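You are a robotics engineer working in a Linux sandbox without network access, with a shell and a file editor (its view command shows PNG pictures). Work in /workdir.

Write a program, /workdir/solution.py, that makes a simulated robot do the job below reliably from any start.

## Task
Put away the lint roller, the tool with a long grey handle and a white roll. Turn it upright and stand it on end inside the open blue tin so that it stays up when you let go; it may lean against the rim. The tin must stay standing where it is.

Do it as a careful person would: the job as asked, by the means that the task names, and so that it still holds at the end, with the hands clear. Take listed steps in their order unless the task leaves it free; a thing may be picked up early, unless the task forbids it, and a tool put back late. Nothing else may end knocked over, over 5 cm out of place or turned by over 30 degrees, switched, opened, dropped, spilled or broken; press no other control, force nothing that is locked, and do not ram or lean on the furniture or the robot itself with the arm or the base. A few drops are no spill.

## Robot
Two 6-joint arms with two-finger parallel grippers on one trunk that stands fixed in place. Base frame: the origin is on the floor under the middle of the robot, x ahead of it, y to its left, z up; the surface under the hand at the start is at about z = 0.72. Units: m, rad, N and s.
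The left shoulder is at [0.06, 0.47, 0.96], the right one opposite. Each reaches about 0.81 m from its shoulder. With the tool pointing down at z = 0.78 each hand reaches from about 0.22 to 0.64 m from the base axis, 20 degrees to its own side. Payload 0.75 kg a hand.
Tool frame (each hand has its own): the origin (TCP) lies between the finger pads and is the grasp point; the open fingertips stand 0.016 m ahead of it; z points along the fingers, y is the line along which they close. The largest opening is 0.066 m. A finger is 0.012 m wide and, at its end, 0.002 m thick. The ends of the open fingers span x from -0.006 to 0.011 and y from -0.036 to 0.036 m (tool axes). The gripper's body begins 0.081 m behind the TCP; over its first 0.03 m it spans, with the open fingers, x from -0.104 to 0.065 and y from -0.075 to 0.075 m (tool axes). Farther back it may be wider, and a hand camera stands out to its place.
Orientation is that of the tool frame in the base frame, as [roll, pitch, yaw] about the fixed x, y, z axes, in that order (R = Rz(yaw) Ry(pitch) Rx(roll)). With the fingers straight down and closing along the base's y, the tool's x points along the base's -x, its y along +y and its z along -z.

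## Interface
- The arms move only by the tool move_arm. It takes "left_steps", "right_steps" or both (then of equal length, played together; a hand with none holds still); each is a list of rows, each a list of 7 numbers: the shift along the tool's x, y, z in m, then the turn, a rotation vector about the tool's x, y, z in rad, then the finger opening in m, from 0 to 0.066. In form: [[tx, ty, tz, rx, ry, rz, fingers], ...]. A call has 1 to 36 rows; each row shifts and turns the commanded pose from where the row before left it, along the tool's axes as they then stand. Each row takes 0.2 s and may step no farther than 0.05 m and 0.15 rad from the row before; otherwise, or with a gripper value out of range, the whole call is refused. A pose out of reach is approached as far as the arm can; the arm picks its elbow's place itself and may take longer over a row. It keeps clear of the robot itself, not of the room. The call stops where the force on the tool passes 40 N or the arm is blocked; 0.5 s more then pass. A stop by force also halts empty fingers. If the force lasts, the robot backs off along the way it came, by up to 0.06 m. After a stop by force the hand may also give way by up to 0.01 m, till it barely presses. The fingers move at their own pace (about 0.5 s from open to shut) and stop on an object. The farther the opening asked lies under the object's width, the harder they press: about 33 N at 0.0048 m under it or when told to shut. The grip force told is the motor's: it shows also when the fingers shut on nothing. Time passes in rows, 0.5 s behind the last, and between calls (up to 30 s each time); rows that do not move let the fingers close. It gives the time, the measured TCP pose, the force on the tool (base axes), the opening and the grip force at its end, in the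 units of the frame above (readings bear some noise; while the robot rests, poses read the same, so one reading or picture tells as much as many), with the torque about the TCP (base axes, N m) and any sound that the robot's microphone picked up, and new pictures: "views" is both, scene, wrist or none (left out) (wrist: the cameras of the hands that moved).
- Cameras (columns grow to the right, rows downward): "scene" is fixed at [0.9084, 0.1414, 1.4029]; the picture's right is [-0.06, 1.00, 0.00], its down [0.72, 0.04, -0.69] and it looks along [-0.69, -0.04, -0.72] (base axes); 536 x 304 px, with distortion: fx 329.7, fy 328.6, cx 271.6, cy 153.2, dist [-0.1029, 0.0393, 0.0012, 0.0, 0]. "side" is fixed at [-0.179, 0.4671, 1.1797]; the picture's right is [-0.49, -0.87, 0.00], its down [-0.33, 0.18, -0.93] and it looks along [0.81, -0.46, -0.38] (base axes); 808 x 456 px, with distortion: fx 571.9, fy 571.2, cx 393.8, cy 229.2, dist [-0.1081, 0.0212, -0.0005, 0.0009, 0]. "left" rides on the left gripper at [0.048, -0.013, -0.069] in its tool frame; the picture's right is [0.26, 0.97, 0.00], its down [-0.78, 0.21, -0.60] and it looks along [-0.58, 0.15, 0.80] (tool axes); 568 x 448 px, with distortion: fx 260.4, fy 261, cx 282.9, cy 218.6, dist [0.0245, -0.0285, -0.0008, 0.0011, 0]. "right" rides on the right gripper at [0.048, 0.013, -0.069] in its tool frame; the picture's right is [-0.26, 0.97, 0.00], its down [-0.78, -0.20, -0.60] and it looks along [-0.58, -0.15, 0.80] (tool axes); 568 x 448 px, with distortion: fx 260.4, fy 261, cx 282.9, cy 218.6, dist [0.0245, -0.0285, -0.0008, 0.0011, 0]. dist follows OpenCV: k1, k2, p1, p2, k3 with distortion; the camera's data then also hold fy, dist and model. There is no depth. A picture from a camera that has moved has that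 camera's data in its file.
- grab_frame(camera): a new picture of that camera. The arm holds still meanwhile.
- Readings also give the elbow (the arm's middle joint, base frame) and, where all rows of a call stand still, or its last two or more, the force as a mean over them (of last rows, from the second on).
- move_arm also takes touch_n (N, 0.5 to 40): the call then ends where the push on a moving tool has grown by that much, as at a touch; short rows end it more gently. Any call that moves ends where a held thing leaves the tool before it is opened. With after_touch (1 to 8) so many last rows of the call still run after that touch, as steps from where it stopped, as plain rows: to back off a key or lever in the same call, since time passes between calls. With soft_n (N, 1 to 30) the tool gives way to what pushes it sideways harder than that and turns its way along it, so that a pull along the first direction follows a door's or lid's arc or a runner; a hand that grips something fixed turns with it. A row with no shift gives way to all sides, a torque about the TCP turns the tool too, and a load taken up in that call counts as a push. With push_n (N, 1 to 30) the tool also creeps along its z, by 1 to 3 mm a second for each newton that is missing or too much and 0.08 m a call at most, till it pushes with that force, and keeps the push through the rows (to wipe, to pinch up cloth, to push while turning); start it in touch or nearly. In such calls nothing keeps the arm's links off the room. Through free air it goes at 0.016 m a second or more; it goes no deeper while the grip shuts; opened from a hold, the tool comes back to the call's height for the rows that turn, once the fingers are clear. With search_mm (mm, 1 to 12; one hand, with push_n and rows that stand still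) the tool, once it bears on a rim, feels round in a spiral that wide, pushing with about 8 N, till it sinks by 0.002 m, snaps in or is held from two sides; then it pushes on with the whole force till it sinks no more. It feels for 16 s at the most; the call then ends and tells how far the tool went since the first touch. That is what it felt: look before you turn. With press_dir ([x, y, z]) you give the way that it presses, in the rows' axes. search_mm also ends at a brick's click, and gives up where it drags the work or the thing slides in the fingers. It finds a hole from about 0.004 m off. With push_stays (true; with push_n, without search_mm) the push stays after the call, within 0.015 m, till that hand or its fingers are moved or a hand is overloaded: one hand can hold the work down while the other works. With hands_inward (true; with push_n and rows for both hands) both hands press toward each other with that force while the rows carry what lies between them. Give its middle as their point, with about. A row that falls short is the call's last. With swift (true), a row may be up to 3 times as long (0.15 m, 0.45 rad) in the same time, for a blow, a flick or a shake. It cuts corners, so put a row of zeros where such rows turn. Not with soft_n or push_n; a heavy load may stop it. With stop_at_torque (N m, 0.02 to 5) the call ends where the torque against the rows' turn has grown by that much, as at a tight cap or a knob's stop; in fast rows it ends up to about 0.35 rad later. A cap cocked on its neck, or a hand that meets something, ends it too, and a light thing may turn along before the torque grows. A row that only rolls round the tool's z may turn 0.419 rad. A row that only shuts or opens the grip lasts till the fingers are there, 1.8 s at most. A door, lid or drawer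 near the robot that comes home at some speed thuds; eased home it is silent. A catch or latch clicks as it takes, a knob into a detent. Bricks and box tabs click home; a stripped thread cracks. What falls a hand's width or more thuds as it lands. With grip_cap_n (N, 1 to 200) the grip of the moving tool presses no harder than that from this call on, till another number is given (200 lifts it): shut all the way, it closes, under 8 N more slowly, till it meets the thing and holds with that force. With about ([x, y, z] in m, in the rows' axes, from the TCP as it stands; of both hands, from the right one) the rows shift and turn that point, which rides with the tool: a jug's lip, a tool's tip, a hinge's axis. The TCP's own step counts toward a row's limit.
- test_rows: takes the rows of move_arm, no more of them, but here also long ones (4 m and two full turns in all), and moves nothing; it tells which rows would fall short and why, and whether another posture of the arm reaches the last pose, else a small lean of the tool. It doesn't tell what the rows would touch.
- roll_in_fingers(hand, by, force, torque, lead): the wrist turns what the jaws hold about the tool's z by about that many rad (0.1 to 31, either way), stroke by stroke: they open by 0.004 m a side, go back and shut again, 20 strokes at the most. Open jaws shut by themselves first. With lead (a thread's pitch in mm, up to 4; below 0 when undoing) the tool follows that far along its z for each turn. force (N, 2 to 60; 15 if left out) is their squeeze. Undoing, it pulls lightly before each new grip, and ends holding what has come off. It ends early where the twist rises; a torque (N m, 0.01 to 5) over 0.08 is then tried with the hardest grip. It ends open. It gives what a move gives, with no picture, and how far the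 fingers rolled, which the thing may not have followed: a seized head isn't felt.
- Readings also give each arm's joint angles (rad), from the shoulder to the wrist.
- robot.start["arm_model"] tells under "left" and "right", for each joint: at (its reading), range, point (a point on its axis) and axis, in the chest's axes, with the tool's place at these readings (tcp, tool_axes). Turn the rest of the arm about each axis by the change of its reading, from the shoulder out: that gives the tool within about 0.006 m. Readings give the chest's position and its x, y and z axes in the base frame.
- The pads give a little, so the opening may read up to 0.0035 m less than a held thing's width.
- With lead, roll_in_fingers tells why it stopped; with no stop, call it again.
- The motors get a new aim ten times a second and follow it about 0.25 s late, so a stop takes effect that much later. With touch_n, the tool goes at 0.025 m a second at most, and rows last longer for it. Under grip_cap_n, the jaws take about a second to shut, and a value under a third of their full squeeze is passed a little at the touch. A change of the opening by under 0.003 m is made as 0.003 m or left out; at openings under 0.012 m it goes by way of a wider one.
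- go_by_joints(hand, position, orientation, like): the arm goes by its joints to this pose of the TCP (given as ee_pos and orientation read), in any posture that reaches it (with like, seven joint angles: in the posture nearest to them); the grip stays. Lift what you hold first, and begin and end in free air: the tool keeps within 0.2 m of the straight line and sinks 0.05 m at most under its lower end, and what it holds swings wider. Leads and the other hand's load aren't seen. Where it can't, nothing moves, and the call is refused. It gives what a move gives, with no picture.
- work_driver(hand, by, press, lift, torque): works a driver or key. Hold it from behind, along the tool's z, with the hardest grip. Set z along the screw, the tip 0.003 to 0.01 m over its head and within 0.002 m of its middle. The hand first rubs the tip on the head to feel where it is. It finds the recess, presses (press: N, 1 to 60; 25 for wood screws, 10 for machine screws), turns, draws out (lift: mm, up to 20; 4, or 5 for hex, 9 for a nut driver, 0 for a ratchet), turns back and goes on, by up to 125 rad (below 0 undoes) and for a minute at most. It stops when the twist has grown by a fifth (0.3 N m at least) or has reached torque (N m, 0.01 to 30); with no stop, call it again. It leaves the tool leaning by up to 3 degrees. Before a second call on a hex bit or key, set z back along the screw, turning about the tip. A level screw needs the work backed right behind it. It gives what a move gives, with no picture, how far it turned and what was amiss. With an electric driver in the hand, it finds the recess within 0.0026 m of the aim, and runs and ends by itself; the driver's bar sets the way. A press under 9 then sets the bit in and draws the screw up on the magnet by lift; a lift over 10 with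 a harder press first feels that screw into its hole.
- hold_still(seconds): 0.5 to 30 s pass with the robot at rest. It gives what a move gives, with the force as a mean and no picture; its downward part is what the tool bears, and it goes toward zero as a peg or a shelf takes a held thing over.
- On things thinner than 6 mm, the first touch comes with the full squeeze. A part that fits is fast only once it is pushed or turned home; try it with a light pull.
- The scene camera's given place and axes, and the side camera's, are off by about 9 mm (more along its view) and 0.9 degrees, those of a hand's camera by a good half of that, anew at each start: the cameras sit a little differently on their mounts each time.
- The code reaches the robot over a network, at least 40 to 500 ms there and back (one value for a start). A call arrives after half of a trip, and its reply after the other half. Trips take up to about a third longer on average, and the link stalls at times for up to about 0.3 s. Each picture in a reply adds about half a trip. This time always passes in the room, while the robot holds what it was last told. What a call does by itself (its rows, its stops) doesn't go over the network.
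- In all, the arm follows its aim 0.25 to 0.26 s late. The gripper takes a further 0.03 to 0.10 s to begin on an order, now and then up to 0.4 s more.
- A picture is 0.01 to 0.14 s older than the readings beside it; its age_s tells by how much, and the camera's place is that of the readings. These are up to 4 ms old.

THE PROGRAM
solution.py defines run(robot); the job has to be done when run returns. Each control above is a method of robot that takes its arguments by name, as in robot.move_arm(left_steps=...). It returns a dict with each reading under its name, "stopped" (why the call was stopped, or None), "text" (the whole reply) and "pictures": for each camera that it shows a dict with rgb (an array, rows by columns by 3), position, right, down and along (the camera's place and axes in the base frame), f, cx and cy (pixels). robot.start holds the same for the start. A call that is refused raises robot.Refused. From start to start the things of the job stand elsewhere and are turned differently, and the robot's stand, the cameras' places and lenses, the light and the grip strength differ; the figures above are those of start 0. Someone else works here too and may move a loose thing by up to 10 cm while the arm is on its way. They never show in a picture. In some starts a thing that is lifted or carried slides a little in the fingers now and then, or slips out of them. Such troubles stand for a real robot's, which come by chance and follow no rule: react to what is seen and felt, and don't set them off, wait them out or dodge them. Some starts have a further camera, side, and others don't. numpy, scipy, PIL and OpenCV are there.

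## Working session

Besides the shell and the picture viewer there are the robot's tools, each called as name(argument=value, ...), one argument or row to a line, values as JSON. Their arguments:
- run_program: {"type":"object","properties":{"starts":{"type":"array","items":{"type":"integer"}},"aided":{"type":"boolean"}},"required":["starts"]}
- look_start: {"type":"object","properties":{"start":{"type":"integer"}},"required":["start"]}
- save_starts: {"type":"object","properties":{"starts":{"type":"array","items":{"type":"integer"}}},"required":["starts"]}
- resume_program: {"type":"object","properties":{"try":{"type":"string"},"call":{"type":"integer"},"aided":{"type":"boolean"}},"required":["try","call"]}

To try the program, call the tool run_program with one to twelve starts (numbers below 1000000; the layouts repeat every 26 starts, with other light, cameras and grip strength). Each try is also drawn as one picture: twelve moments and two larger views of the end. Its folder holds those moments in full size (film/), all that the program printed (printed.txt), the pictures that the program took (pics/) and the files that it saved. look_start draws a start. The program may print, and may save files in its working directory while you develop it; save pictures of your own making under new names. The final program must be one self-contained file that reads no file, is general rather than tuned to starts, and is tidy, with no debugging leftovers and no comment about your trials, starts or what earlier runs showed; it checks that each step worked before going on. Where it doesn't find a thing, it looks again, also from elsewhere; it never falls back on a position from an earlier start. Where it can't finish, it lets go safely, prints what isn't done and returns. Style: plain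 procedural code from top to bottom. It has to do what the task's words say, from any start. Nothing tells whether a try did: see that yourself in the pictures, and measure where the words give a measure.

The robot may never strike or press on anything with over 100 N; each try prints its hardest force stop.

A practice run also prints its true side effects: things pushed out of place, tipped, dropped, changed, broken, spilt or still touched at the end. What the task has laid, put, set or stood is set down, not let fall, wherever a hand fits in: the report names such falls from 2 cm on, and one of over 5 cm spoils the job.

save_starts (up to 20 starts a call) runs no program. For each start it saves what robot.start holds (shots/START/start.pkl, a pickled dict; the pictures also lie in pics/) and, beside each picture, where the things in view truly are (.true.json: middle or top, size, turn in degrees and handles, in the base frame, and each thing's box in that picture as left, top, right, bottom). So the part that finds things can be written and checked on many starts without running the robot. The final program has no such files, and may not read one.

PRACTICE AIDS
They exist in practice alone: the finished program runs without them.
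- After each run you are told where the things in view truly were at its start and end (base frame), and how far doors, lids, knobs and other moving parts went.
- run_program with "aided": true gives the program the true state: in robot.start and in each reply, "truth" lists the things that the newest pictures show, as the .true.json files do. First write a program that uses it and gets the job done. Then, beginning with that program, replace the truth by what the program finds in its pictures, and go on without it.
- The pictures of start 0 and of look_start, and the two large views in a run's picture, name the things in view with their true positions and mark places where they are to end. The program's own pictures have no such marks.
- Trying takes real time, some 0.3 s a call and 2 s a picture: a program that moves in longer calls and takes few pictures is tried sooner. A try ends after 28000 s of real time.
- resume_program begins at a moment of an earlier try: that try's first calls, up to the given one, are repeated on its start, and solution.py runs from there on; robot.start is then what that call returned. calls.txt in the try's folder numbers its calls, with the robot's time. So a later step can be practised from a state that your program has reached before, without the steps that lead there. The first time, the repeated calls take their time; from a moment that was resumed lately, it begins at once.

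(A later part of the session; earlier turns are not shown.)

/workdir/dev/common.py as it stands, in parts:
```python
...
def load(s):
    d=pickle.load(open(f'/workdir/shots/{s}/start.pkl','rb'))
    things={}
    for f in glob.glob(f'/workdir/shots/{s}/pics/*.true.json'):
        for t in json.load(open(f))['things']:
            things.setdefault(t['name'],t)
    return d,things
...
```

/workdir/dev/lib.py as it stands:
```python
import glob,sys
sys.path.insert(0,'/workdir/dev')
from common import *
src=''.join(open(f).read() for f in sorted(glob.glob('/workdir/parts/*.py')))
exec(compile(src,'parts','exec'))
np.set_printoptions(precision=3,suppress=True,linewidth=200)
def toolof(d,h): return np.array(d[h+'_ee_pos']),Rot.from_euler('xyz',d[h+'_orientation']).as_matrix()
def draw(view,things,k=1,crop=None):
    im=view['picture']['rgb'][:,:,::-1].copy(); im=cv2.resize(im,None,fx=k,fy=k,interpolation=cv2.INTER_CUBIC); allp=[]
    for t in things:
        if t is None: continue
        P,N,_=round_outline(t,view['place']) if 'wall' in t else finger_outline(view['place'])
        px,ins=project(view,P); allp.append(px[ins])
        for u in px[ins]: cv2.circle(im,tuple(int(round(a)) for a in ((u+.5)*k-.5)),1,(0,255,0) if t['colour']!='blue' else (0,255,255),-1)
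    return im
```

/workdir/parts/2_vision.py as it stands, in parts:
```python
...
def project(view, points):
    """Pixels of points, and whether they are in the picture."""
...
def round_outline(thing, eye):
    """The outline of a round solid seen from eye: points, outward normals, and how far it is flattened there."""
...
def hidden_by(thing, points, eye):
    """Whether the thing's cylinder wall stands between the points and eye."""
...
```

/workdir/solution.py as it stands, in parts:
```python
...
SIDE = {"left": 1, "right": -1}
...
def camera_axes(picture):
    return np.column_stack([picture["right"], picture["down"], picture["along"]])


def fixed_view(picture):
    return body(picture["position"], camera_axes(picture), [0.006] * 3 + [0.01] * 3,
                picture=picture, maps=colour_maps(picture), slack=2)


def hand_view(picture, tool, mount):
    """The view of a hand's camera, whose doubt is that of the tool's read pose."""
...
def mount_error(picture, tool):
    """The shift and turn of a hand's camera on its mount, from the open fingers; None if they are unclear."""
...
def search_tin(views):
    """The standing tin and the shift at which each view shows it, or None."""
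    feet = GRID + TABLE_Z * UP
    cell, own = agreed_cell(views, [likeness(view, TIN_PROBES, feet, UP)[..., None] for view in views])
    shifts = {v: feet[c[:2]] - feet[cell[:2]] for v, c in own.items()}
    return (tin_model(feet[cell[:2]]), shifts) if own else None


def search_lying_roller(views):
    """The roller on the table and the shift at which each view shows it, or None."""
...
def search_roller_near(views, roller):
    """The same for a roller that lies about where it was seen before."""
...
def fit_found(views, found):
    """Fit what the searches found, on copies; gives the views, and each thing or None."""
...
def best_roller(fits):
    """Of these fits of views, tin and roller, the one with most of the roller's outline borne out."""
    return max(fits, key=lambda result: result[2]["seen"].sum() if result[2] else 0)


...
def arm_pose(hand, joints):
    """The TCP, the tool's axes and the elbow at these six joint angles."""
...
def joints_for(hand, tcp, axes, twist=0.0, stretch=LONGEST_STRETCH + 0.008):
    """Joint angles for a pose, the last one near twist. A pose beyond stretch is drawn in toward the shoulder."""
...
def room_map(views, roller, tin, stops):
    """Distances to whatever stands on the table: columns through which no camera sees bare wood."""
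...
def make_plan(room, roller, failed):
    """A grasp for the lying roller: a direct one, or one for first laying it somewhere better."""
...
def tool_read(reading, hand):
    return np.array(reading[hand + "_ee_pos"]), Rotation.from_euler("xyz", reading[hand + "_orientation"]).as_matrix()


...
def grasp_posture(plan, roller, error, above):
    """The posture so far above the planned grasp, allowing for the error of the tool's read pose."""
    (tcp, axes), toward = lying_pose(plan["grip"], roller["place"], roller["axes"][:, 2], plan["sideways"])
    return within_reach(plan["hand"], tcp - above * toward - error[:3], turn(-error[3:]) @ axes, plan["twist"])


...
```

run_program(
  starts=[40,41,42,43,44,45,46,47,48,49,50,51],
  aided=false,
)

```text
start 40: the program ran to its end; ended at 105 s after 71 calls; force stops 0; side effects: none; picture: runs/016_start40/film.png
truly, at the start (base frame, m): lint roller middle [0.473, 0.271, 0.746], turned 50.0 degrees; tin pegs top [0.53, 0.015, 0.724], turned -159.0 degrees; radio tuning knob middle [0.549, 0.451, 0.776], turned to 0.0 degrees (shut 0.0, open 270.0); pegs tin middle [0.53, 0.015, 0.775], turned -159.0 degrees; radio volume knob middle [0.547, 0.498, 0.776], turned to 0.0 degrees (shut 0.0, open 270.0); radio middle [0.596, 0.552, 0.816], turned -88.0 degrees
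truly, at the end (base frame, m): lint roller middle [0.53, 0.017, 0.832], turned 130.0 degrees
truly, parts that move: radio tuning knob turns from 0 (shut) to 270 (open) degrees: 0 at the start, 0 to 0 on the way, 0 at the end; radio volume knob turns from 0 (shut) to 270 (open) degrees: 0 at the start, 0 to 0 on the way, 0 at the end; hand vacuum power button slides from 0 (shut) to 2 (open) mm: -0 at the start, -0 to -0 on the way, -0 at the end
The lint roller stands in the tin.

start 41: the program ran to its end; ended at 93 s after 71 calls; force stops 0; side effects: none; picture: runs/016_start41/film.png
truly, at the start (base frame, m): lint roller middle [0.468, 0.124, 0.746], turned -7.0 degrees; tin pegs top [0.439, -0.105, 0.724], turned 97.0 degrees; pegs tin middle [0.439, -0.105, 0.775], turned 97.0 degrees; radio tuning knob middle [0.474, 0.395, 0.776], turned to 0.0 degrees (shut 0.0, open 270.0); radio volume knob middle [0.476, 0.441, 0.776], turned to 0.0 degrees (shut 0.0, open 270.0)
truly, at the end (base frame, m): lint roller middle [0.437, -0.103, 0.832], turned 130.0 degrees; tin pegs top [0.439, -0.105, 0.724], turned 97.0 degrees
truly, parts that move: radio tuning knob turns from 0 (shut) to 270 (open) degrees: 0 at the start, 0 to 0 on the way, 0 at the end; radio volume knob turns from 0 (shut) to 270 (open) degrees: 0 at the start, 0 to 0 on the way, 0 at the end; hand vacuum power button slides from 0 (shut) to 2 (open) mm: -0 at the start, -0 to -0 on the way, -0 at the end
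The lint roller stands in the tin.

start 42: the program ran to its end; ended at 112 s after 76 calls; force stops 0; side effects: none; picture: runs/016_start42/film.png
truly, at the start (base frame, m): lint roller middle [0.547, 0.13, 0.746], turned -34.0 degrees; tin pegs top [0.432, -0.022, 0.724], turned 101.0 degrees; radio tuning knob middle [0.559, 0.398, 0.776], turned to 0.0 degrees (shut 0.0, open 270.0); pegs tin middle [0.432, -0.022, 0.775], turned 101.0 degrees; radio volume knob middle [0.564, 0.445, 0.776], turned to 0.0 degrees (shut 0.0, open 270.0); radio middle [0.62, 0.491, 0.816], turned -96.0 degrees; hand vacuum power button middle [0.588, -0.44, 0.872], slid to -0.0 (shut 0.0, open 0.002); hand vacuum middle [0.597, -0.36, 0.796], turned -96.0 degrees
truly, at the end (base frame, m): lint roller middle [0.432, -0.022, 0.832], turned 121.0 degrees
truly, parts that move: radio tuning knob turns from 0 (shut) to 270 (open) degrees: 0 at the start, 0 to 0 on the way, 0 at the end; radio volume knob turns from 0 (shut) to 270 (open) degrees: 0 at the start, 0 to 0 on the way, 0 at the end; hand vacuum power button slides from 0 (shut) to 2 (open) mm: -0 at the start, -0 to -0 on the way, -0 at the end
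The lint roller stands in the tin.

start 43: the program ran to its end; ended at 126 s after 71 calls; force stops 0; side effects: none; picture: runs/016_start43/film.png
truly, at the start (base frame, m): lint roller middle [0.582, 0.365, 0.746], turned -169.0 degrees; tin pegs top [0.429, -0.018, 0.724], turned -74.0 degrees; pegs tin middle [0.429, -0.018, 0.775], turned -74.0 degrees; radio tuning knob middle [0.511, 0.478, 0.776], turned to 0.0 degrees (shut 0.0, open 270.0); radio volume knob middle [0.51, 0.525, 0.776], turned to 0.0 degrees (shut 0.0, open 270.0); radio middle [0.56, 0.578, 0.816], turned -89.0 degrees; hand vacuum middle [0.623, -0.27, 0.796], turned -89.0 degrees
truly, at the end (base frame, m): lint roller middle [0.43, -0.02, 0.832], turned 117.0 degrees; tin pegs top [0.429, -0.018, 0.724], turned -74.0 degrees
truly, parts that move: radio tuning knob turns from 0 (shut) to 270 (open) degrees: 0 at the start, 0 to 0 on the way, 0 at the end; radio volume knob turns from 0 (shut) to 270 (open) degrees: 0 at the start, 0 to 0 on the way, 0 at the end; hand vacuum power button slides from 0 (shut) to 2 (open) mm: -0 at the start, -0 to -0 on the way, -0 at the end
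The lint roller stands in the tin.

start 44: the program ran to its end; ended at 147 s after 83 calls; force stops 0; side effects: none; picture: runs/016_start44/film.png
truly, at the start (base frame, m): lint roller middle [0.39, 0.203, 0.746], turned 48.0 degrees; tin pegs top [0.402, -0.044, 0.724], turned -48.0 degrees; pegs tin middle [0.402, -0.044, 0.775], turned -48.0 degrees; radio middle [0.389, 0.519, 0.816], turned -86.0 degrees; radio tuning knob middle [0.345, 0.417, 0.776], turned to 0.0 degrees (shut 0.0, open 270.0); radio volume knob middle [0.342, 0.464, 0.776], turned to 0.0 degrees (shut 0.0, open 270.0); hand vacuum middle [0.609, -0.316, 0.796], turned -86.0 degrees
truly, at the end (base frame, m): lint roller middle [0.402, -0.045, 0.832], turned 126.0 degrees; tin pegs top [0.402, -0.044, 0.724], turned -48.0 degrees; radio tuning knob middle [0.345, 0.417, 0.776], turned to 0.0 degrees (shut 0.0, open 270.0); radio volume knob middle [0.342, 0.464, 0.776], turned to 0.0 degrees (shut 0.0, open 270.0); radio middle [0.389, 0.519, 0.816], turned -86.0 degrees
truly, parts that move: radio tuning knob turns from 0 (shut) to 270 (open) degrees: 0 at the start, 0 to 0 on the way, 0 at the end; radio volume knob turns from 0 (shut) to 270 (open) degrees: 0 at the start, 0 to 0 on the way, 0 at the end; hand vacuum power button slides from 0 (shut) to 2 (open) mm: -0 at the start, -0 to -0 on the way, -0 at the end
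The roller is not where it was; looking for it again.
The lint roller stands in the tin.

start 45: the program ran to its end; ended at 93 s after 69 calls; force stops 0; side effects: none; picture: runs/016_start45/film.png
truly, at the start (base frame, m): lint roller middle [0.433, 0.098, 0.746], turned -7.0 degrees; tin pegs top [0.531, -0.021, 0.724], turned -81.0 degrees; radio tuning knob middle [0.541, 0.399, 0.776], turned to 0.0 degrees (shut 0.0, open 270.0); radio volume knob middle [0.539, 0.446, 0.776], turned to 0.0 degrees (shut 0.0, open 270.0); pegs tin middle [0.531, -0.021, 0.775], turned -81.0 degrees; radio middle [0.589, 0.5, 0.816], turned -88.0 degrees; hand vacuum power button middle [0.615, -0.392, 0.872], slid to -0.0 (shut 0.0, open 0.002); hand vacuum middle [0.613, -0.312, 0.796], turned -88.0 degrees
truly, at the end (base frame, m): lint roller middle [0.534, -0.02, 0.832], turned 131.0 degrees
truly, parts that move: radio tuning knob turns from 0 (shut) to 270 (open) degrees: 0 at the start, 0 to 0 on the way, 0 at the end; radio volume knob turns from 0 (shut) to 270 (open) degrees: 0 at the start, 0 to 0 on the way, 0 at the end; hand vacuum power button slides from 0 (shut) to 2 (open) mm: -0 at the start, -0 to -0 on the way, -0 at the end
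The lint roller stands in the tin.

start 46: the program ran to its end; ended at 101 s after 71 calls; force stops 0; side effects: none; picture: runs/016_start46/film.png
truly, at the start (base frame, m): lint roller middle [0.476, 0.235, 0.746], turned -17.0 degrees; tin pegs top [0.526, -0.012, 0.724], turned -48.0 degrees; pegs tin middle [0.526, -0.012, 0.775], turned -48.0 degrees; radio tuning knob middle [0.353, 0.456, 0.776], turned to 0.0 degrees (shut 0.0, open 270.0); radio volume knob middle [0.348, 0.503, 0.776], turned to 0.0 degrees (shut 0.0, open 270.0); hand vacuum power button middle [0.628, -0.352, 0.872], slid to -0.0 (shut 0.0, open 0.002); hand vacuum middle [0.62, -0.272, 0.796], turned -85.0 degrees; radio middle [0.395, 0.56, 0.816], turned -85.0 degrees
truly, at the end (base frame, m): lint roller middle [0.526, -0.014, 0.832], turned 139.0 degrees; radio tuning knob middle [0.353, 0.456, 0.776], turned to 0.0 degrees (shut 0.0, open 270.0); radio volume knob middle [0.348, 0.503, 0.776], turned to 0.0 degrees (shut 0.0, open 270.0); radio middle [0.395, 0.56, 0.816], turned -85.0 degrees
truly, parts that move: radio tuning knob turns from 0 (shut) to 270 (open) degrees: 0 at the start, 0 to 0 on the way, 0 at the end; radio volume knob turns from 0 (shut) to 270 (open) degrees: 0 at the start, 0 to 0 on the way, 0 at the end; hand vacuum power button slides from 0 (shut) to 2 (open) mm: -0 at the start, -0 to -0 on the way, -0 at the end
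The lint roller stands in the tin.

start 47: the program ran to its end; ended at 176 s after 128 calls; force stops 0; side effects: none; picture: runs/016_start47/film.png
truly, at the start (base frame, m): lint roller middle [0.561, 0.201, 0.746], turned -22.0 degrees; tin pegs top [0.487, -0.165, 0.724], turned -27.0 degrees; pegs tin middle [0.487, -0.165, 0.775], turned -27.0 degrees; radio tuning knob middle [0.595, 0.358, 0.776], turned to 0.0 degrees (shut 0.0, open 270.0); radio volume knob middle [0.596, 0.405, 0.776], turned to 0.0 degrees (shut 0.0, open 270.0); radio middle [0.649, 0.455, 0.816], turned -92.0 degrees; hand vacuum power button middle [0.623, -0.417, 0.872], slid to -0.0 (shut 0.0, open 0.002); hand vacuum middle [0.626, -0.337, 0.796], turned -92.0 degrees
truly, at the end (base frame, m): lint roller middle [0.489, -0.164, 0.832], turned 107.0 degrees; tin pegs top [0.487, -0.165, 0.724], turned -27.0 degrees
truly, parts that move: radio tuning knob turns from 0 (shut) to 270 (open) degrees: 0 at the start, 0 to 0 on the way, 0 at the end; radio volume knob turns from 0 (shut) to 270 (open) degrees: 0 at the start, 0 to 0 on the way, 0 at the end; hand vacuum power button slides from 0 (shut) to 2 (open) mm: -0 at the start, -0 to -0 on the way, -0 at the end
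The lint roller stands in the tin.

start 48: the program ran to its end; ended at 117 s after 69 calls; force stops 0; side effects: none; picture: runs/016_start48/film.png
truly, at the start (base frame, m): lint roller middle [0.53, 0.095, 0.746], turned -150.0 degrees; tin pegs top [0.451, -0.064, 0.724], turned -99.0 degrees; pegs tin middle [0.451, -0.064, 0.775], turned -99.0 degrees; radio tuning knob middle [0.436, 0.376, 0.776], turned to 0.0 degrees (shut 0.0, open 270.0); radio volume knob middle [0.437, 0.422, 0.776], turned to 0.0 degrees (shut 0.0, open 270.0); radio middle [0.489, 0.473, 0.816], turned -91.0 degrees; hand vacuum middle [0.639, -0.379, 0.796], turned -91.0 degrees; hand vacuum power button middle [0.637, -0.459, 0.872], slid to -0.0 (shut 0.0, open 0.002)
truly, at the end (base frame, m): lint roller middle [0.451, -0.063, 0.832], turned 142.0 degrees; tin pegs top [0.451, -0.064, 0.724], turned -99.0 degrees; radio tuning knob middle [0.436, 0.376, 0.776], turned to 0.0 degrees (shut 0.0, open 270.0); radio volume knob middle [0.437, 0.422, 0.776], turned to 0.0 degrees (shut 0.0, open 270.0); radio middle [0.489, 0.473, 0.816], turned -91.0 degrees
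truly, parts that move: radio tuning knob turns from 0 (shut) to 270 (open) degrees: 0 at the start, 0 to 0 on the way, 0 at the end; radio volume knob turns from 0 (shut) to 270 (open) degrees: 0 at the start, 0 to 0 on the way, 0 at the end; hand vacuum power button slides from 0 (shut) to 2 (open) mm: -0 at the start, -0 to -0 on the way, -0 at the end
The lint roller stands in the tin.

start 49: the program ran to its end; ended at 141 s after 89 calls; force stops 0; side effects: none; picture: runs/016_start49/film.png
truly, at the start (base frame, m): lint roller middle [0.419, 0.063, 0.746], turned -99.0 degrees; radio tuning knob middle [0.454, 0.39, 0.776], turned to 0.0 degrees (shut 0.0, open 270.0); pegs tin middle [0.553, 0.011, 0.775], turned -28.0 degrees; radio volume knob middle [0.456, 0.437, 0.776], turned to 0.0 degrees (shut 0.0, open 270.0); hand vacuum power button middle [0.608, -0.448, 0.872], slid to -0.0 (shut 0.0, open 0.002); radio middle [0.509, 0.487, 0.816], turned -93.0 degrees; hand vacuum middle [0.612, -0.368, 0.796], turned -93.0 degrees
truly, at the end (base frame, m): lint roller middle [0.558, 0.01, 0.832], turned 122.0 degrees; radio tuning knob middle [0.454, 0.39, 0.776], turned to 0.0 degrees (shut 0.0, open 270.0)
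truly, parts that move: radio tuning knob turns from 0 (shut) to 270 (open) degrees: 0 at the start, 0 to 0 on the way, 0 at the end; radio volume knob turns from 0 (shut) to 270 (open) degrees: 0 at the start, 0 to 0 on the way, 0 at the end; hand vacuum power button slides from 0 (shut) to 2 (open) mm: -0 at the start, -0 to -0 on the way, -0 at the end
The roller is not where it was; looking for it again.
The lint roller stands in the tin.

start 50: the program ran to its end; ended at 113 s after 70 calls; force stops 0; side effects: none; picture: runs/016_start50/film.png
truly, at the start (base frame, m): lint roller middle [0.529, 0.142, 0.746], turned -43.0 degrees; tin pegs top [0.45, -0.067, 0.724], turned 66.0 degrees; pegs tin middle [0.45, -0.067, 0.775], turned 66.0 degrees; hand vacuum power button middle [0.633, -0.435, 0.872], slid to -0.0 (shut 0.0, open 0.002); hand vacuum middle [0.634, -0.354, 0.796], turned -90.0 degrees; radio tuning knob middle [0.589, 0.356, 0.776], turned to 0.0 degrees (shut 0.0, open 270.0)
truly, at the end (base frame, m): lint roller middle [0.449, -0.07, 0.832], turned 129.0 degrees; tin pegs top [0.45, -0.067, 0.724], turned 66.0 degrees
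truly, parts that move: hand vacuum power button slides from 0 (shut) to 2 (open) mm: -0 at the start, -0 to -0 on the way, -0 at the end; radio tuning knob turns from 0 (shut) to 270 (open) degrees: 0 at the start, 0 to 0 on the way, 0 at the end; radio volume knob turns from 0 (shut) to 270 (open) degrees: 0 at the start, 0 to 0 on the way, 0 at the end
The lint roller stands in the tin.

start 51: the program ran to its end; ended at 89 s after 69 calls; force stops 0; side effects: none; picture: runs/016_start51/film.png
truly, at the start (base frame, m): lint roller middle [0.454, 0.245, 0.746], turned -117.0 degrees; tin pegs top [0.458, -0.1, 0.724], turned -86.0 degrees; pegs tin middle [0.458, -0.1, 0.775], turned -86.0 degrees; radio tuning knob middle [0.409, 0.408, 0.776], turned to 0.0 degrees (shut 0.0, open 270.0); radio volume knob middle [0.404, 0.454, 0.776], turned to 0.0 degrees (shut 0.0, open 270.0); radio middle [0.449, 0.512, 0.816], turned -84.0 degrees
truly, at the end (base frame, m): lint roller middle [0.458, -0.102, 0.832], turned 101.0 degrees; tin pegs top [0.458, -0.1, 0.724], turned -86.0 degrees; radio tuning knob middle [0.409, 0.408, 0.776], turned to 0.0 degrees (shut 0.0, open 270.0); radio volume knob middle [0.404, 0.454, 0.776], turned to 0.0 degrees (shut 0.0, open 270.0); radio middle [0.449, 0.512, 0.816], turned -84.0 degrees
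truly, parts that move: radio tuning knob turns from 0 (shut) to 270 (open) degrees: 0 at the start, 0 to 0 on the way, 0 at the end; radio volume knob turns from 0 (shut) to 270 (open) degrees: 0 at the start, 0 to 0 on the way, 0 at the end; hand vacuum power button slides from 0 (shut) to 2 (open) mm: -0 at the start, -0 to -0 on the way, -0 at the end
The lint roller stands in the tin.
```

View /workdir/runs/016_start47/film.png

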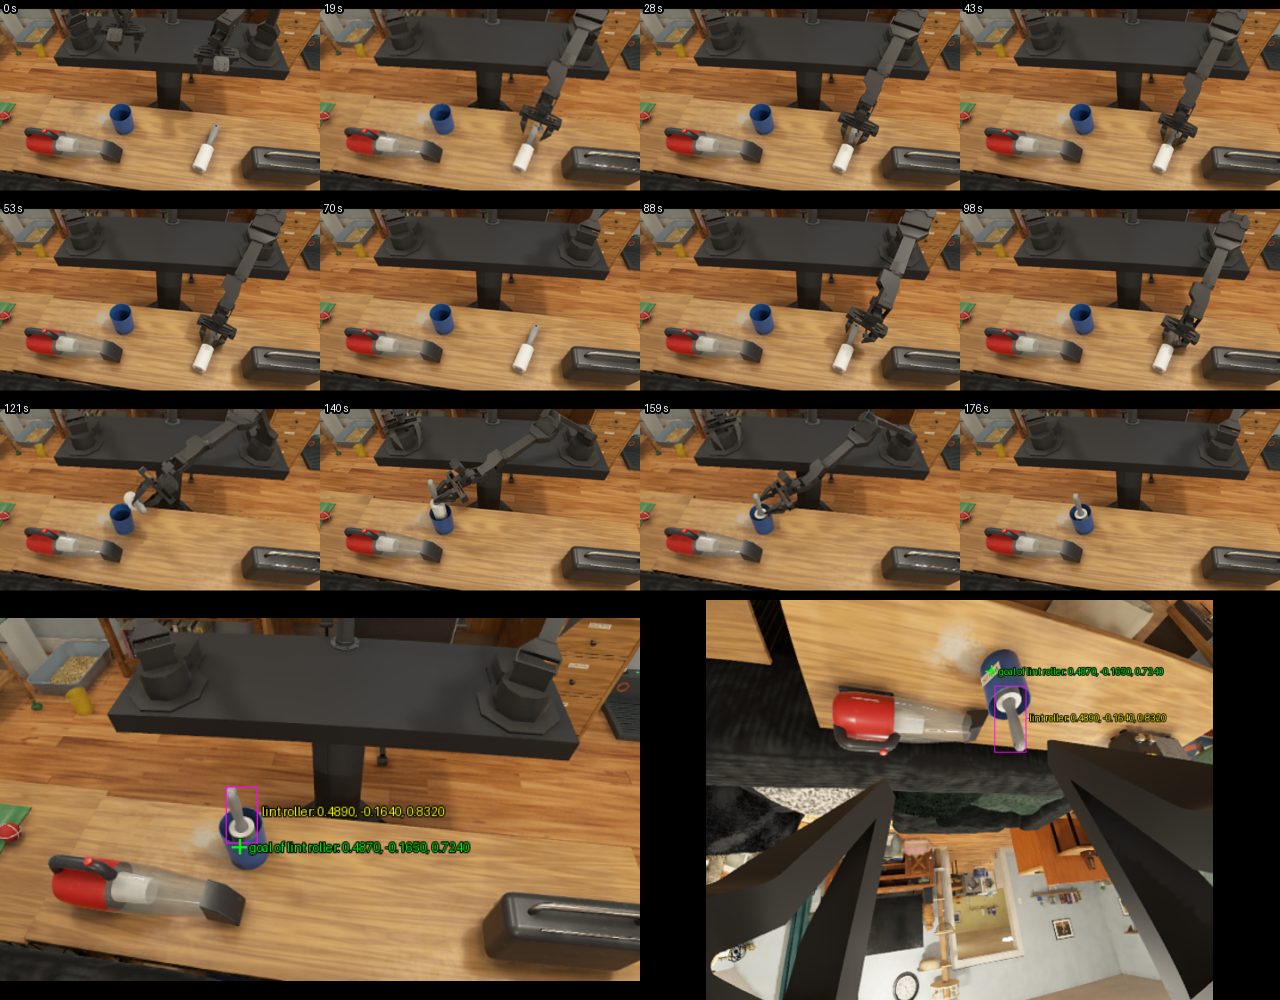

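```bash
cd /workdir; for d in runs/016_start*; do echo "== $d: $(ls $d | tr '\n' ' ') side pics: $(ls $d/pics | grep -c side)"; grep -i -n "left the\|stopp\|thud\|blocked\|reach\|slid" $d/calls.txt | cut -c1-220; done; head -20 runs/016_start47/calls.txt | cut -c1-200
```

```text
== runs/016_start40: calls.txt film film.png pics printed.txt solution.py  side pics: 24
== runs/016_start41: calls.txt film film.png pics printed.txt solution.py  side pics: 24
== runs/016_start42: calls.txt film film.png pics printed.txt solution.py  side pics: 26
== runs/016_start43: calls.txt film film.png pics printed.txt solution.py  side pics: 24
== runs/016_start44: calls.txt film film.png pics printed.txt solution.py  side pics: 28
== runs/016_start45: calls.txt film film.png pics printed.txt solution.py  side pics: 24
== runs/016_start46: calls.txt film film.png pics printed.txt solution.py  side pics: 24
== runs/016_start47: calls.txt film film.png pics printed.txt solution.py  side pics: 44
== runs/016_start48: calls.txt film film.png pics printed.txt solution.py  side pics: 24
== runs/016_start49: calls.txt film film.png pics printed.txt solution.py  side pics: 30
== runs/016_start50: calls.txt film film.png pics printed.txt solution.py  side pics: 24
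== runs/016_start51: calls.txt film film.png pics printed.txt solution.py  side pics: 24
1 4.1 s move_arm
2 7.9 s move_arm
3 9.1 s hold_still
4 9.2 s grab_frame
5 9.5 s grab_frame
6 9.7 s grab_frame
7 10.0 s grab_frame
8 18.9 s move_arm
9 20.0 s move_arm
10 21.1 s hold_still
11 21.3 s grab_frame
12 21.5 s grab_frame
13 21.7 s grab_frame
14 24.1 s move_arm
15 26.1 s move_arm
16 27.3 s hold_still
17 27.4 s grab_frame
18 27.7 s grab_frame
19 27.9 s grab_frame
20 30.2 s move_arm
```

```bash
cd /workdir && sed -n 20,75p runs/016_start47/calls.txt | tr '\n' ';'; echo; ls runs/016_start47/pics | grep png | tr '\n' ' '; python - <<'EOF'
from PIL import Image, ImageDraw
import glob, os
d='/workdir/runs/016_start47/pics/'
fs=sorted(glob.glob(d+'*.png'))
fs=[f for f in fs if 'right' not in f][3:33]
W,H=400,226
sheet=Image.new('RGB',(W*5,H*6))
for i,f in enumerate(fs):
    im=Image.open(f).convert('RGB')
    if 'scene' in f: im=im.crop((250,150,480,300))
    im=im.resize((W,H)); ImageDraw.Draw(im).text((3,3),os.path.basename(f),fill='yellow')
    sheet.paste(im,(W*(i%5),H*(i//5)))
sheet.save('/workdir/dev/s47.png')
EOF
```

```text
20 30.2 s move_arm;21 31.4 s hold_still;22 31.5 s grab_frame;23 31.8 s grab_frame;24 32.0 s grab_frame;25 33.9 s move_arm;26 35.1 s hold_still;27 35.2 s grab_frame;28 35.5 s grab_frame;29 35.7 s grab_frame;30 37.4 s move_arm;31 38.6 s hold_still;32 38.7 s grab_frame;33 39.0 s grab_frame;34 39.2 s grab_frame;35 41.1 s move_arm;36 42.3 s hold_still;37 42.4 s grab_frame;38 42.7 s grab_frame;39 42.9 s grab_frame;40 44.6 s move_arm;41 45.7 s hold_still;42 45.9 s grab_frame;43 46.1 s grab_frame;44 46.4 s grab_frame;45 48.1 s move_arm;46 49.2 s hold_still;47 49.4 s grab_frame;48 49.6 s grab_frame;49 49.9 s grab_frame;50 51.6 s move_arm;51 52.8 s hold_still;52 52.9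 s grab_frame;53 53.2 s grab_frame;54 53.4 s grab_frame;55 57.8 s move_arm;56 60.0 s move_arm;57 68.0 s move_arm;58 69.2 s hold_still;59 69.3 s grab_frame;60 69.6 s grab_frame;61 69.8 s grab_frame;62 70.1 s grab_frame;63 76.7 s move_arm;64 84.6 s move_arm;65 86.1 s move_arm;66 87.2 s hold_still;67 87.4 s grab_frame;68 87.6 s grab_frame;69 87.8 s grab_frame;70 90.0 s move_arm;71 92.1 s move_arm;72 93.2 s hold_still;73 93.4 s grab_frame;74 93.7 s grab_frame;75 93.9 s grab_frame;
000_left.png 000_right.png 000_scene.png 000_side.png 005_left.png 006_right.png 007_scene.png 008_side.png 013_left.png 014_scene.png 015_side.png 020_left.png 021_scene.png 022_side.png 025_left.png 026_scene.png 027_side.png 030_left.png 031_scene.png 032_side.png 035_left.png 036_scene.png 037_side.png 040_left.png 041_scene.png 042_side.png 045_left.png 046_scene.png 047_side.png 050_left.png 051_scene.png 052_side.png 055_left.png 056_scene.png 057_side.png 064_left.png 065_right.png 066_scene.png 067_side.png 074_left.png 075_scene.png 076_side.png 081_left.png 082_scene.png 083_side.png 086_left.png 087_scene.png 088_side.png 095_right.png 096_scene.png 097_side.png 105_right.png 106_scene.png 107_side.png 110_right.png 111_scene.png 112_side.png 115_right.png 116_scene.png 117_side.png 120_right.png 121_scene.png 122_side.png 125_right.png 126_scene.png 127_side.png 138_left.png 139_right.png 140_scene.png 141_side.png 
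```

View /workdir/dev/s47.png

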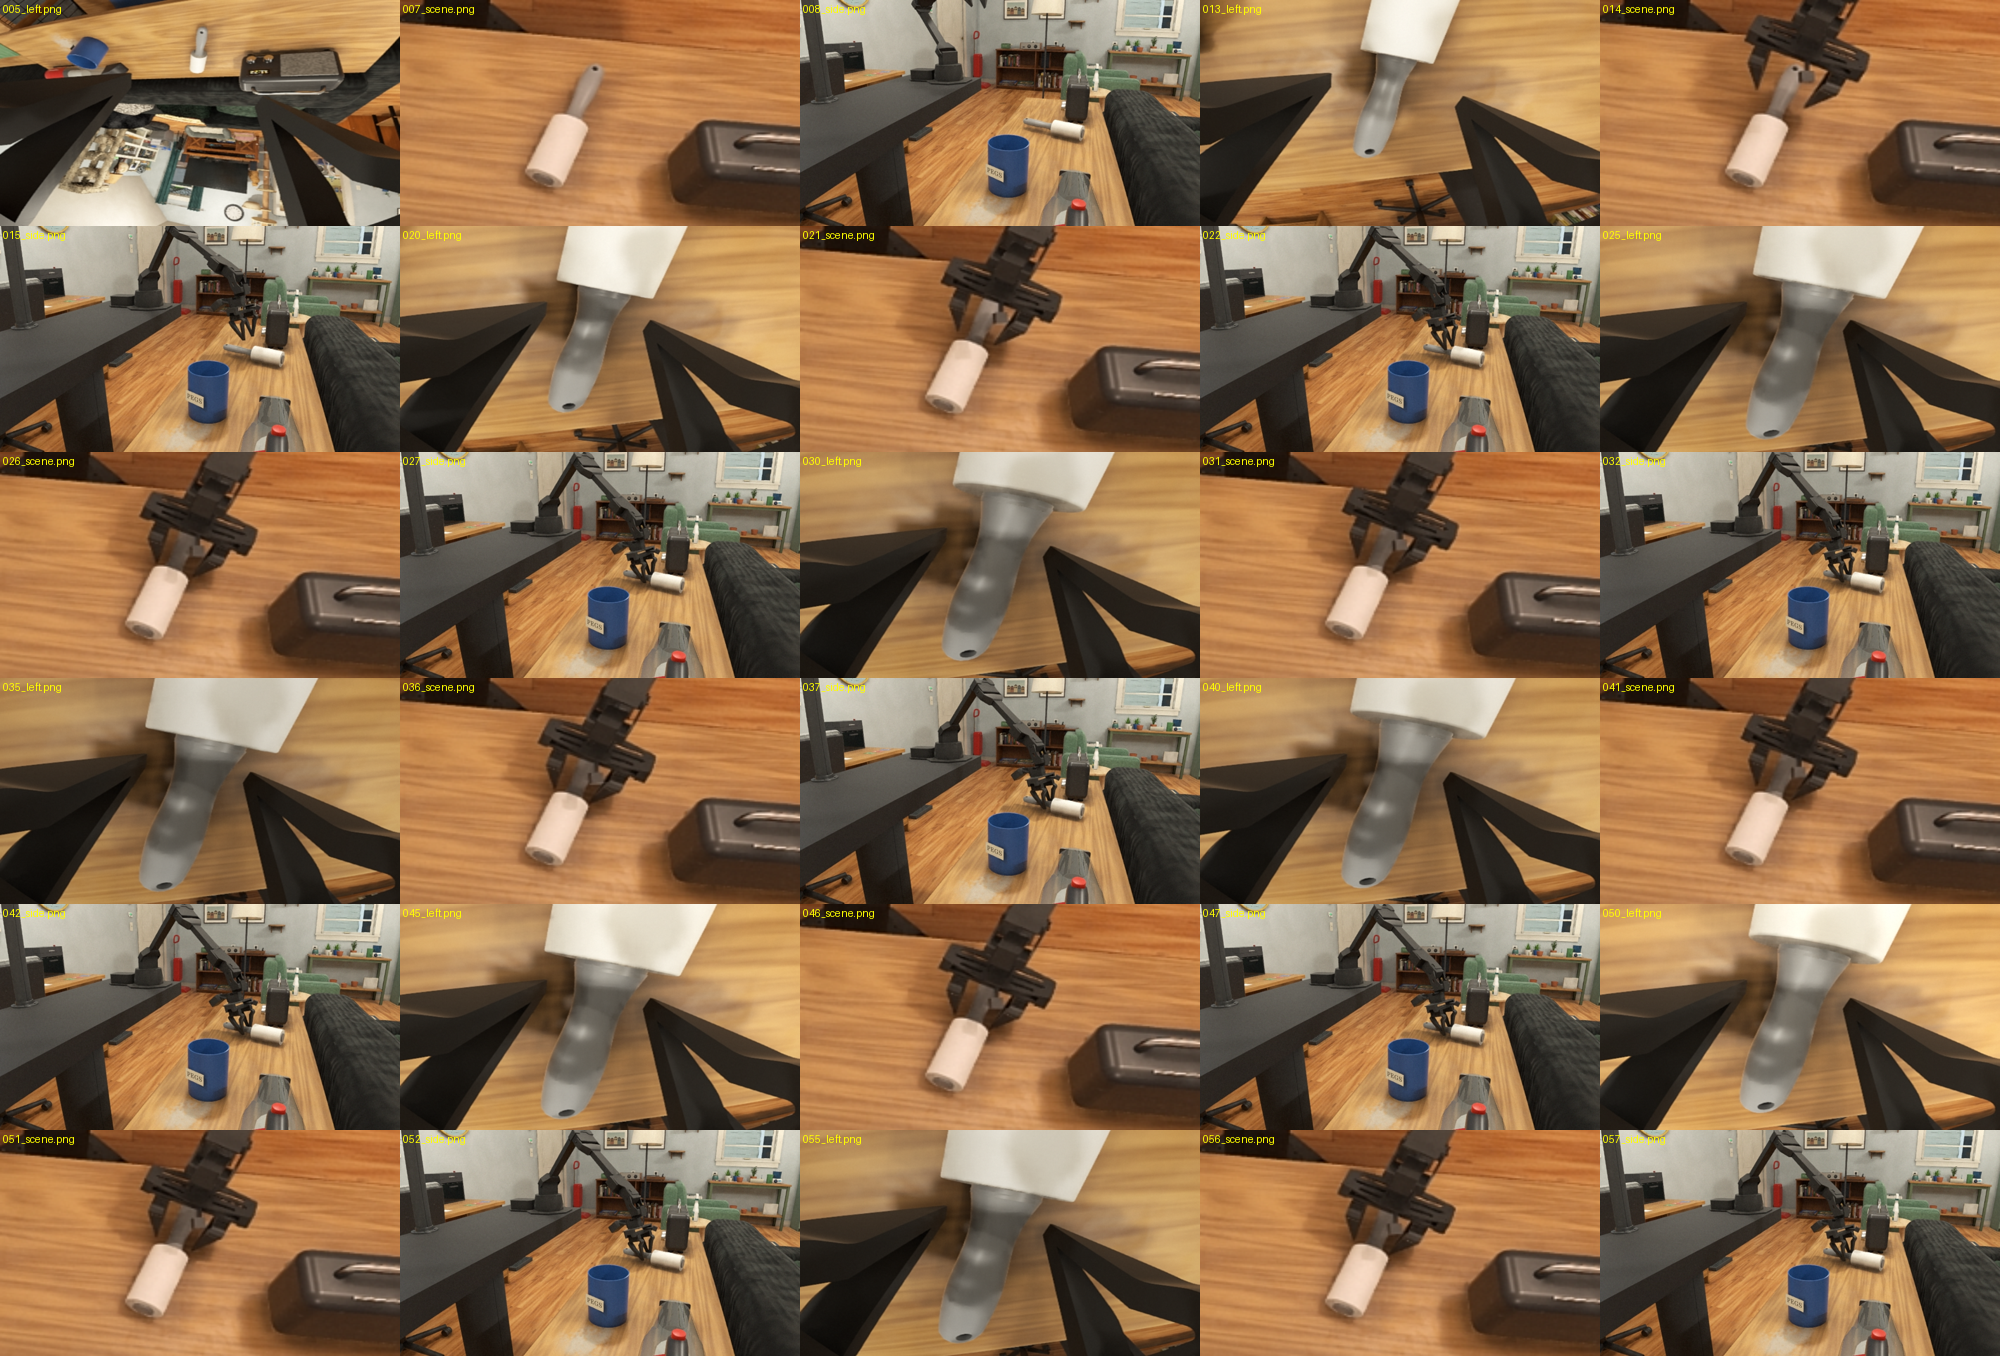

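```bash
cd /workdir && cat runs/016_start47/pics/025_left.json; echo; ls runs/016_start47/pics | grep json | tr '\n' ' '; echo; cat runs/016_start47/pics/000_scene.json; echo; cat dev/t_replay.py | head -60
```

```text
{"position": [0.5715, 0.2076, 0.8271], "right": [-0.1531, -0.9865, 0.0575], "down": [-0.9193, 0.1636, 0.3579], "along": [-0.3625, 0.0019, -0.9319], "f": 260.4, "cx": 282.9, "cy": 218.6, "fy": 261.0, "dist": [0.0245, -0.0285, -0.0008, 0.0011, 0], "model": "radial", "age_s": 0.116}
000_left.json 000_right.json 000_scene.json 000_side.json 005_left.json 006_right.json 007_scene.json 008_side.json 013_left.json 014_scene.json 015_side.json 020_left.json 021_scene.json 022_side.json 025_left.json 026_scene.json 027_side.json 030_left.json 031_scene.json 032_side.json 035_left.json 036_scene.json 037_side.json 040_left.json 041_scene.json 042_side.json 045_left.json 046_scene.json 047_side.json 050_left.json 051_scene.json 052_side.json 055_left.json 056_scene.json 057_side.json 064_left.json 065_right.json 066_scene.json 067_side.json 074_left.json 075_scene.json 076_side.json 081_left.json 082_scene.json 083_side.json 086_left.json 087_scene.json 088_side.json 095_right.json 096_scene.json 097_side.json 105_right.json 106_scene.json 107_side.json 110_right.json 111_scene.json 112_side.json 115_right.json 116_scene.json 117_side.json 120_right.json 121_scene.json 122_side.json 125_right.json 126_scene.json 127_side.json 138_left.json 139_right.json 140_scene.json 141_side.json 
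{"position": [0.924, 0.0614, 1.4843], "right": [-0.0943, 0.9955, 0.0], "down": [0.7905, 0.0749, -0.6079], "along": [-0.6051, -0.0573, -0.794], "f": 338.5, "cx": 271.6, "cy": 153.2, "fy": 337.4, "dist": [-0.1029, 0.0393, 0.0012, 0.0, 0], "model": "radial", "age_s": 0.118}
# usage: t_replay.py [noside] runs...
from lib import *
from replay import *
import re,lib,os
def nums(s): return np.array([float(x) for x in re.findall(r'-?\d+\.?\d*(?:e-?\d+)?',s)])
_b=best_roller
def br(f):
    global B; B=_b(f); return B
lib.best_roller=br
noside='noside' in sys.argv; verbose='v' in sys.argv
for name in [a.rstrip('/').split('/')[-1] for a in sys.argv[1:] if 'start' in a]:
    L=load_run(name); st=None; grip=None; worst={}
    for l in open('../runs/%s/trace.txt'%name):
        w=l.replace('np.float64','').split()
        if w[0]=='plan':
            if 'shape' not in l: continue
            hand='left' if 'left' in l else 'right'
            if "'grip'" in l: G=nums(l[l.index("'grip'"):]); grip=(G[:3],G[3:6])
            else:
                sh=nums(l[l.index('shape'):]); grip=planned_grip(sh[0],sh[1]/57.3,sh[2],np.radians(sh[3]),.025)
        if len(w)<3 or w[2] not in('survey','lying','held'): continue
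        i=int(w[0][1:]); j=i
        while L[j][0]!='hold_still': j-=1
        m=st['mount'] if st else None
        st=state_at(globals(),L,j)
        if m: st['mount']=m
        if noside: st['fixed']=['scene']
        T=truth_at(L,i); tc=np.array(T['lint roller']['centre']); tt=np.array(T['pegs tin']['centre'])-[0,0,.055]
        try:
            if w[2]=='survey': v,tin,rol=survey(st); ok=tin and rol
            elif w[2]=='lying':
                ax=-heading(np.radians(T['lint roller']['yaw'])); ok=see_lying(st,hand,roller_model(tc-0.1085*ax,ax,LYING_DOUBT))[0]; v,tin,rol=B
                if 'None' in w[4]: continue
            else:
                ok,g=see_held(st,hand,grip); grip=g or grip; v,tin,rol=B
        except (AssertionError,KeyError) as e: ok=None; rol=tin=None
        if not ok: print(name,w[0],w[2],'FAIL',tin and tin['seen'],rol and rol['seen']); continue
        if not tin: continue
        e=1000*(rol['place']+.1085*rol['axes'][:,2]-tin['place']-tc+tt)
        key=w[2]+('U' if rol['axes'][2,2]>.8 else ''); worst[key]=max(worst.get(key,0),round(float(np.abs(e).max())))
        if verbose or np.abs(e).max()>(7 if key[-1]=='U' else 14) or key=='surveyU' and not stands_in(rol,tin): print(name,w[0],key,np.round(e),tin['seen'],rol['seen'],np.round(v[0]['moved']*[1e3,1e3,1e3,57,57,57],1))
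    print(name,worst)
```

save_starts(
  starts=[47],
)

```text
shots/47: start.pkl, pics/000_scene.true.json, pics/000_right.true.json, pics/000_left.true.json, pics/000_side.true.json
```

```bash
cd /workdir && cat > dev/t_pics.py <<'EOF'
import sys, json, pickle, glob, os
sys.path.insert(0,'/workdir'); sys.dont_write_bytecode=True
from solution import *
import solution as S
from PIL import Image
np.set_printoptions(suppress=True,linewidth=200,precision=1)
run_dir, n = sys.argv[1], sys.argv[2]
start=pickle.load(open(f'/workdir/shots/{n}/start.pkl','rb'))
def pic(f):
    p={k:(np.array(v) if isinstance(v,list) else v) for k,v in json.load(open(f[:-3]+'json')).items()}
    p['rgb']=np.array(Image.open(f).convert('RGB')); return p
rel={}; mount={}
for h in SIDE:
    t=tool_read(start,h); p=start['pictures'][h]
    rel[h]=((p['position']-t[0])@t[1], t[1].T@camera_axes(p))
def tool_of(p,h):
    A=camera_axes(p)@rel[h][1].T
    return p['position']-A@rel[h][0],A
for h in SIDE:
    p=pic(f'{run_dir}/pics/000_{h}.png'); mount[h]=mount_error(p,tool_of(p,h)); print(h,None if mount[h] is None else mount[h]*[1e3,1e3,1e3,57,57,57])
fs=sorted(glob.glob(run_dir+'/pics/*.png'))[4:]
groups=[];g=[]
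for f in fs:
    g.append(f)
    if 'side' in f: groups.append(g); g=[]
def views_of(g):
    V=[]
    for f in g:
        c=f.split('_')[-1][:-4]; p=pic(f)
        V.append(hand_view(p,tool_of(p,c),mount[c] if mount[c] is not None else np.zeros(6)) if c in SIDE else fixed_view(p))
    return V
if __name__=='__main__':
  plans=[]
  for g in groups:
    V=views_of(g); name=os.path.basename(g[0])
    if len(g)==4:
        V,tin,roller=fit_found(V,[search_tin(V),search_lying_roller(V)])
        if not roller: break
        room=room_map(V,roller,tin,0); plan=make_plan(room,roller,plans); plans.append(plan); he=[]
        print(name,'survey',roller['place']*1e3,roller['seen'],plan['hand'],plan['shape'],plan['sideways'],plan['cost'])
    elif plan['hand'] in name:
        tin=search_tin(V)
        F=[fit_found(V,[tin,f]) for f in (search_roller_near(V,roller),search_lying_roller(V))]
        V2,t,roller=best_roller(F); e=V2[0]['moved'].copy(); he.append(e[2]); e[2]=np.mean(he)
        tcp,axes,_=arm_pose(plan['hand'],grasp_posture(plan,roller,e,0.002+0.01*abs(np.tan(plan['sideways']))))
        tool=tool_of(V[0]['picture'],plan['hand'])
        print(name,'tcp',tool[0]*1e3,'end',roller['place']*1e3,roller['seen'],'tin',t and t['place']*1e3,'err',V2[0]['moved']*[1e3,1e3,1e3,57,57,57],'miss',(tcp-tool[0])@axes*1e3, 'j',joints_for(plan['hand'],*tool)*57.3,'to',grasp_posture(plan,roller,e,0.002)*57.3)
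EOF
python dev/t_pics.py runs/016_start47 47
```

```text
left [-1.8  1.6  3.4 -0.1 -0.   0.2]
right [ 3.6 -3.5  3.4  0.1  0.1 -0.1]
005_left.png survey [662.7 157.7 745.2] [129. 126. 104. 104.] left (0.132, np.float64(0.2792526803190927), 1) 0.0 3.811219878415249
013_left.png tcp [539.1 205.8 807.9] end [664.2 157.3 746.4] [ 85. 103. 105.] tin [ 485.  -162.6  719.2] err [-2.3 -2.2 -1.1 -1.  -0.3  1.4] miss [-15.1  -2.1  61.2] j [-29.7  39.2  81.7   3.3  43.4 170.8] to [-29.5  46.8  81.1   4.3  37.1 170.3]
020_left.png tcp [543.7 205.5 773. ] end [663.5 157.  747.1] [80. 94. 95.] tin [ 484.5 -162.7  719.3] err [-1.8 -1.5  0.1 -0.5 -0.5  1.5] miss [-10.9  -0.2  26.3] j [-29.5  43.7  80.9   3.6  39.7 170.6] to [-29.4  46.7  81.5   3.3  36.7 171.1]
025_left.png tcp [542.  207.7 746.9] end [658.4 157.9 747.8] [49. 81. 82.] tin [ 480.5 -162.4  719.4] err [ 1.3 -2.   2.   0.4  1.   1.2] miss [-9.5  2.3 -0.1] j [-29.5  46.3  81.7   4.3  36.3 170.7] to [-29.7  44.8  86.    4.   32.  170. ]
030_left.png tcp [534.8 208.1 748.1] end [662.8 156.1 746.8] [71. 90. 80.] tin [ 484.3 -163.8  719.2] err [-1.7 -0.8 -0.2 -0.4 -0.8  1.5] miss [ 4.2 -0.2  6.3] j [-29.6  44.5  85.8   3.8  32.2 170. ] to [-29.4  46.8  81.4   2.8  36.4 171.6]
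035_left.png tcp [541.9 204.8 746.7] end [659.1 157.6 746.6] [51. 82. 81.] tin [ 481.1 -163.1  719.3] err [ 0.5 -2.   0.4  0.2  0.4  1.4] miss [-9.3 -0.5  1. ] j [-29.5  46.7  81.1   3.   36.8 170.8] to [-29.6  45.4  84.9   3.6  33.1 170.6]
040_left.png tcp [535.4 207.5 746.8] end [662.6 155.6 746.8] [67. 87. 77.] tin [ 484.3 -164.1  719.2] err [-1.5 -0.7 -0.2 -0.3 -0.8  1.2] miss [ 3.6 -0.5  4.8] j [-29.7  45.   84.9   3.9  33.2 170.1] to [-29.4  46.8  81.6   2.9  36.3 171.6]
045_left.png tcp [540.9 205.3 745.8] end [657.8 157.9 746.7] [46. 83. 82.] tin [ 480.1 -163.   719.3] err [ 1.  -2.1  0.6  0.3  0.8  1.2] miss [-9.8 -0.4 -0.1] j [-29.4  46.4  81.8   2.8  35.9 171.9] to [-29.7  44.9  85.9   3.8  32.2 170.2]
050_left.png tcp [534.7 206.8 747.8] end [662.8 155.8 746.7] [74. 88. 80.] tin [ 484.4 -163.9  719.2] err [-1.6 -0.8 -0.2 -0.3 -0.7  1.3] miss [ 3.9 -1.4  5.9] j [-29.8  44.7  85.4   4.   32.6 169.7] to [-29.4  46.8  81.6   2.9  36.2 171.5]
055_left.png tcp [540.6 203.6 746.8] end [657.9 157.6 746.5] [54. 82. 81.] tin [ 480.2 -163.1  719.3] err [ 0.8 -1.9  0.8  0.3  0.8  1.1] miss [-10.   -1.9   0.9] j [-29.6  46.4  81.5   2.9  36.3 171.6] to [-29.6  45.   85.7   3.8  32.3 170.3]
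064_left.png survey [663.3 158.1 745.3] [126. 125. 104. 106.] left (0.132, np.float64(0.13962634015954636), 1) 0.17453292519943295 5.687178281626425
074_left.png tcp [543.3 218.3 808.6] end [663.5 157.9 746.7] [ 78. 105. 106.] tin [ 484.5 -161.8  719.2] err [-1.7 -2.8  0.5 -1.2 -0.4  1.2] miss [-7.8 -0.9 61. ] j [ -24.1   42.8   74.1  -11.5   55.2 -172.9] to [ -25.3   49.9   73.6  -11.4   49.2 -176.5]
081_left.png tcp [545.7 212.9 776. ] end [663.6 158.4 746.8] [74. 96. 96.] tin [ 484.4 -161.6  719.2] err [-1.3 -2.8  1.4 -0.6 -0.4  1.8] miss [-8.5  0.8 27.9] j [ -24.8   46.8   73.3  -10.9   51.7 -172.6] to [ -25.2   49.8   73.9  -12.1   49.  -175.9]
086_left.png tcp [538.5 209.5 746. ] end [662.5 156.9 746.6] [58. 82. 85.] tin [ 483.8 -163.1  719.2] err [-1.4 -1.8  0.9 -0.4 -1.   1.3] miss [ 0.6  1.  -0.7] j [ -25.3   49.8   73.9  -12.    49.2 -172.6] to [ -25.2   50.1   73.5  -12.7   49.4 -175.4]
```

```bash
cd /workdir && cat > dev/t_pics2.py <<'EOF'
import sys; sys.path.insert(0,'/workdir/dev')
from t_pics import *
ims=[]
V=views_of(groups[0]); V,tin,roller=fit_found(V,[search_tin(V),search_lying_roller(V)])
for g in groups[1:5]:
    V=views_of(g); tin=search_tin(V)
    N=search_roller_near(V,roller); print(N[1])
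    F=[fit_found(V,[tin,f]) for f in (N,search_lying_roller(V))]
    print([f[2] and (f[2]['seen'],f[2]['place']*1e3,f[0][0]['moved']*1e3) for f in F])
    V2,t,roller=best_roller(F)
    v=V2[0]; im=np.ascontiguousarray(v['picture']['rgb']).copy(); im=cv2.resize(im,None,fx=1.5,fy=1.5)
    P,Nn,fl=round_outline(roller,v['place']); px,ok=project(v,P); ok&=~hidden_by(roller,P,v['place'])
    for u in px[ok]: cv2.circle(im,tuple(int(a) for a in (u+.5)*1.5),2,(255,0,0),-1)
    print('eye station',(v['place']-roller['place'])@roller['axes'][:,2])
    ims.append(im)
Image.fromarray(np.vstack([np.hstack(ims[:2]),np.hstack(ims[2:])])).save('/workdir/dev/o47.png')
EOF
python dev/t_pics2.py runs/016_start47 47
```

```text
left [-1.8  1.6  3.4 -0.1 -0.   0.2]
right [ 3.6 -3.5  3.4  0.1  0.1 -0.1]
{0: array([0., 0., 0.]), 1: array([0., 0., 0.]), 2: array([-0.,  0.,  0.])}
[(array([ 85., 103., 105.]), array([664.2, 157.3, 746.4]), array([ -2.3,  -2.2,  -1.1, -17.2,  -5.3,  25.4])), (array([ 85., 103., 105.]), array([664.1, 157.3, 746.1]), array([ -2.3,  -2.2,  -1.4, -17.7,  -5.8,  25.4]))]
eye station 0.109861707961874
{0: array([-0.,  0.,  0.]), 1: array([0., 0., 0.]), 2: array([-0.,  0.,  0.])}
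[(array([80., 94., 95.]), array([663.5, 157. , 747.1]), array([-1.8, -1.5,  0.1, -8.3, -9.2, 26.7])), (array([80., 93., 95.]), array([663.3, 157. , 746.3]), array([-2. , -1.6, -0.8, -8.8, -9.6, 26.8]))]
eye station 0.10454367824194645
{0: array([-0.,  0.,  0.]), 1: array([0., 0., 0.]), 2: array([-0.,  0.,  0.])}
[(array([49., 81., 82.]), array([658.4, 157.9, 747.8]), array([ 1.3, -2. ,  2. ,  6.4, 17.8, 20.4])), (array([49., 68., 82.]), array([653.9, 158.4, 747.3]), array([-2.6, -0.7,  0.9,  4.7, 12.8, 12.2]))]
eye station 0.09626141500348845
{0: array([0., 0., 0.]), 1: array([0., 0., 0.]), 2: array([-0.,  0.,  0.])}
[(array([71., 89., 80.]), array([663.1, 156.2, 748.2]), array([ -1.4,  -0.7,   1.2,  -6.1, -14.6,  25.6])), (array([71., 90., 80.]), array([662.8, 156.1, 746.8]), array([ -1.7,  -0.8,  -0.2,  -6.3, -14.8,  25.8]))]
eye station 0.11631418096538755
```

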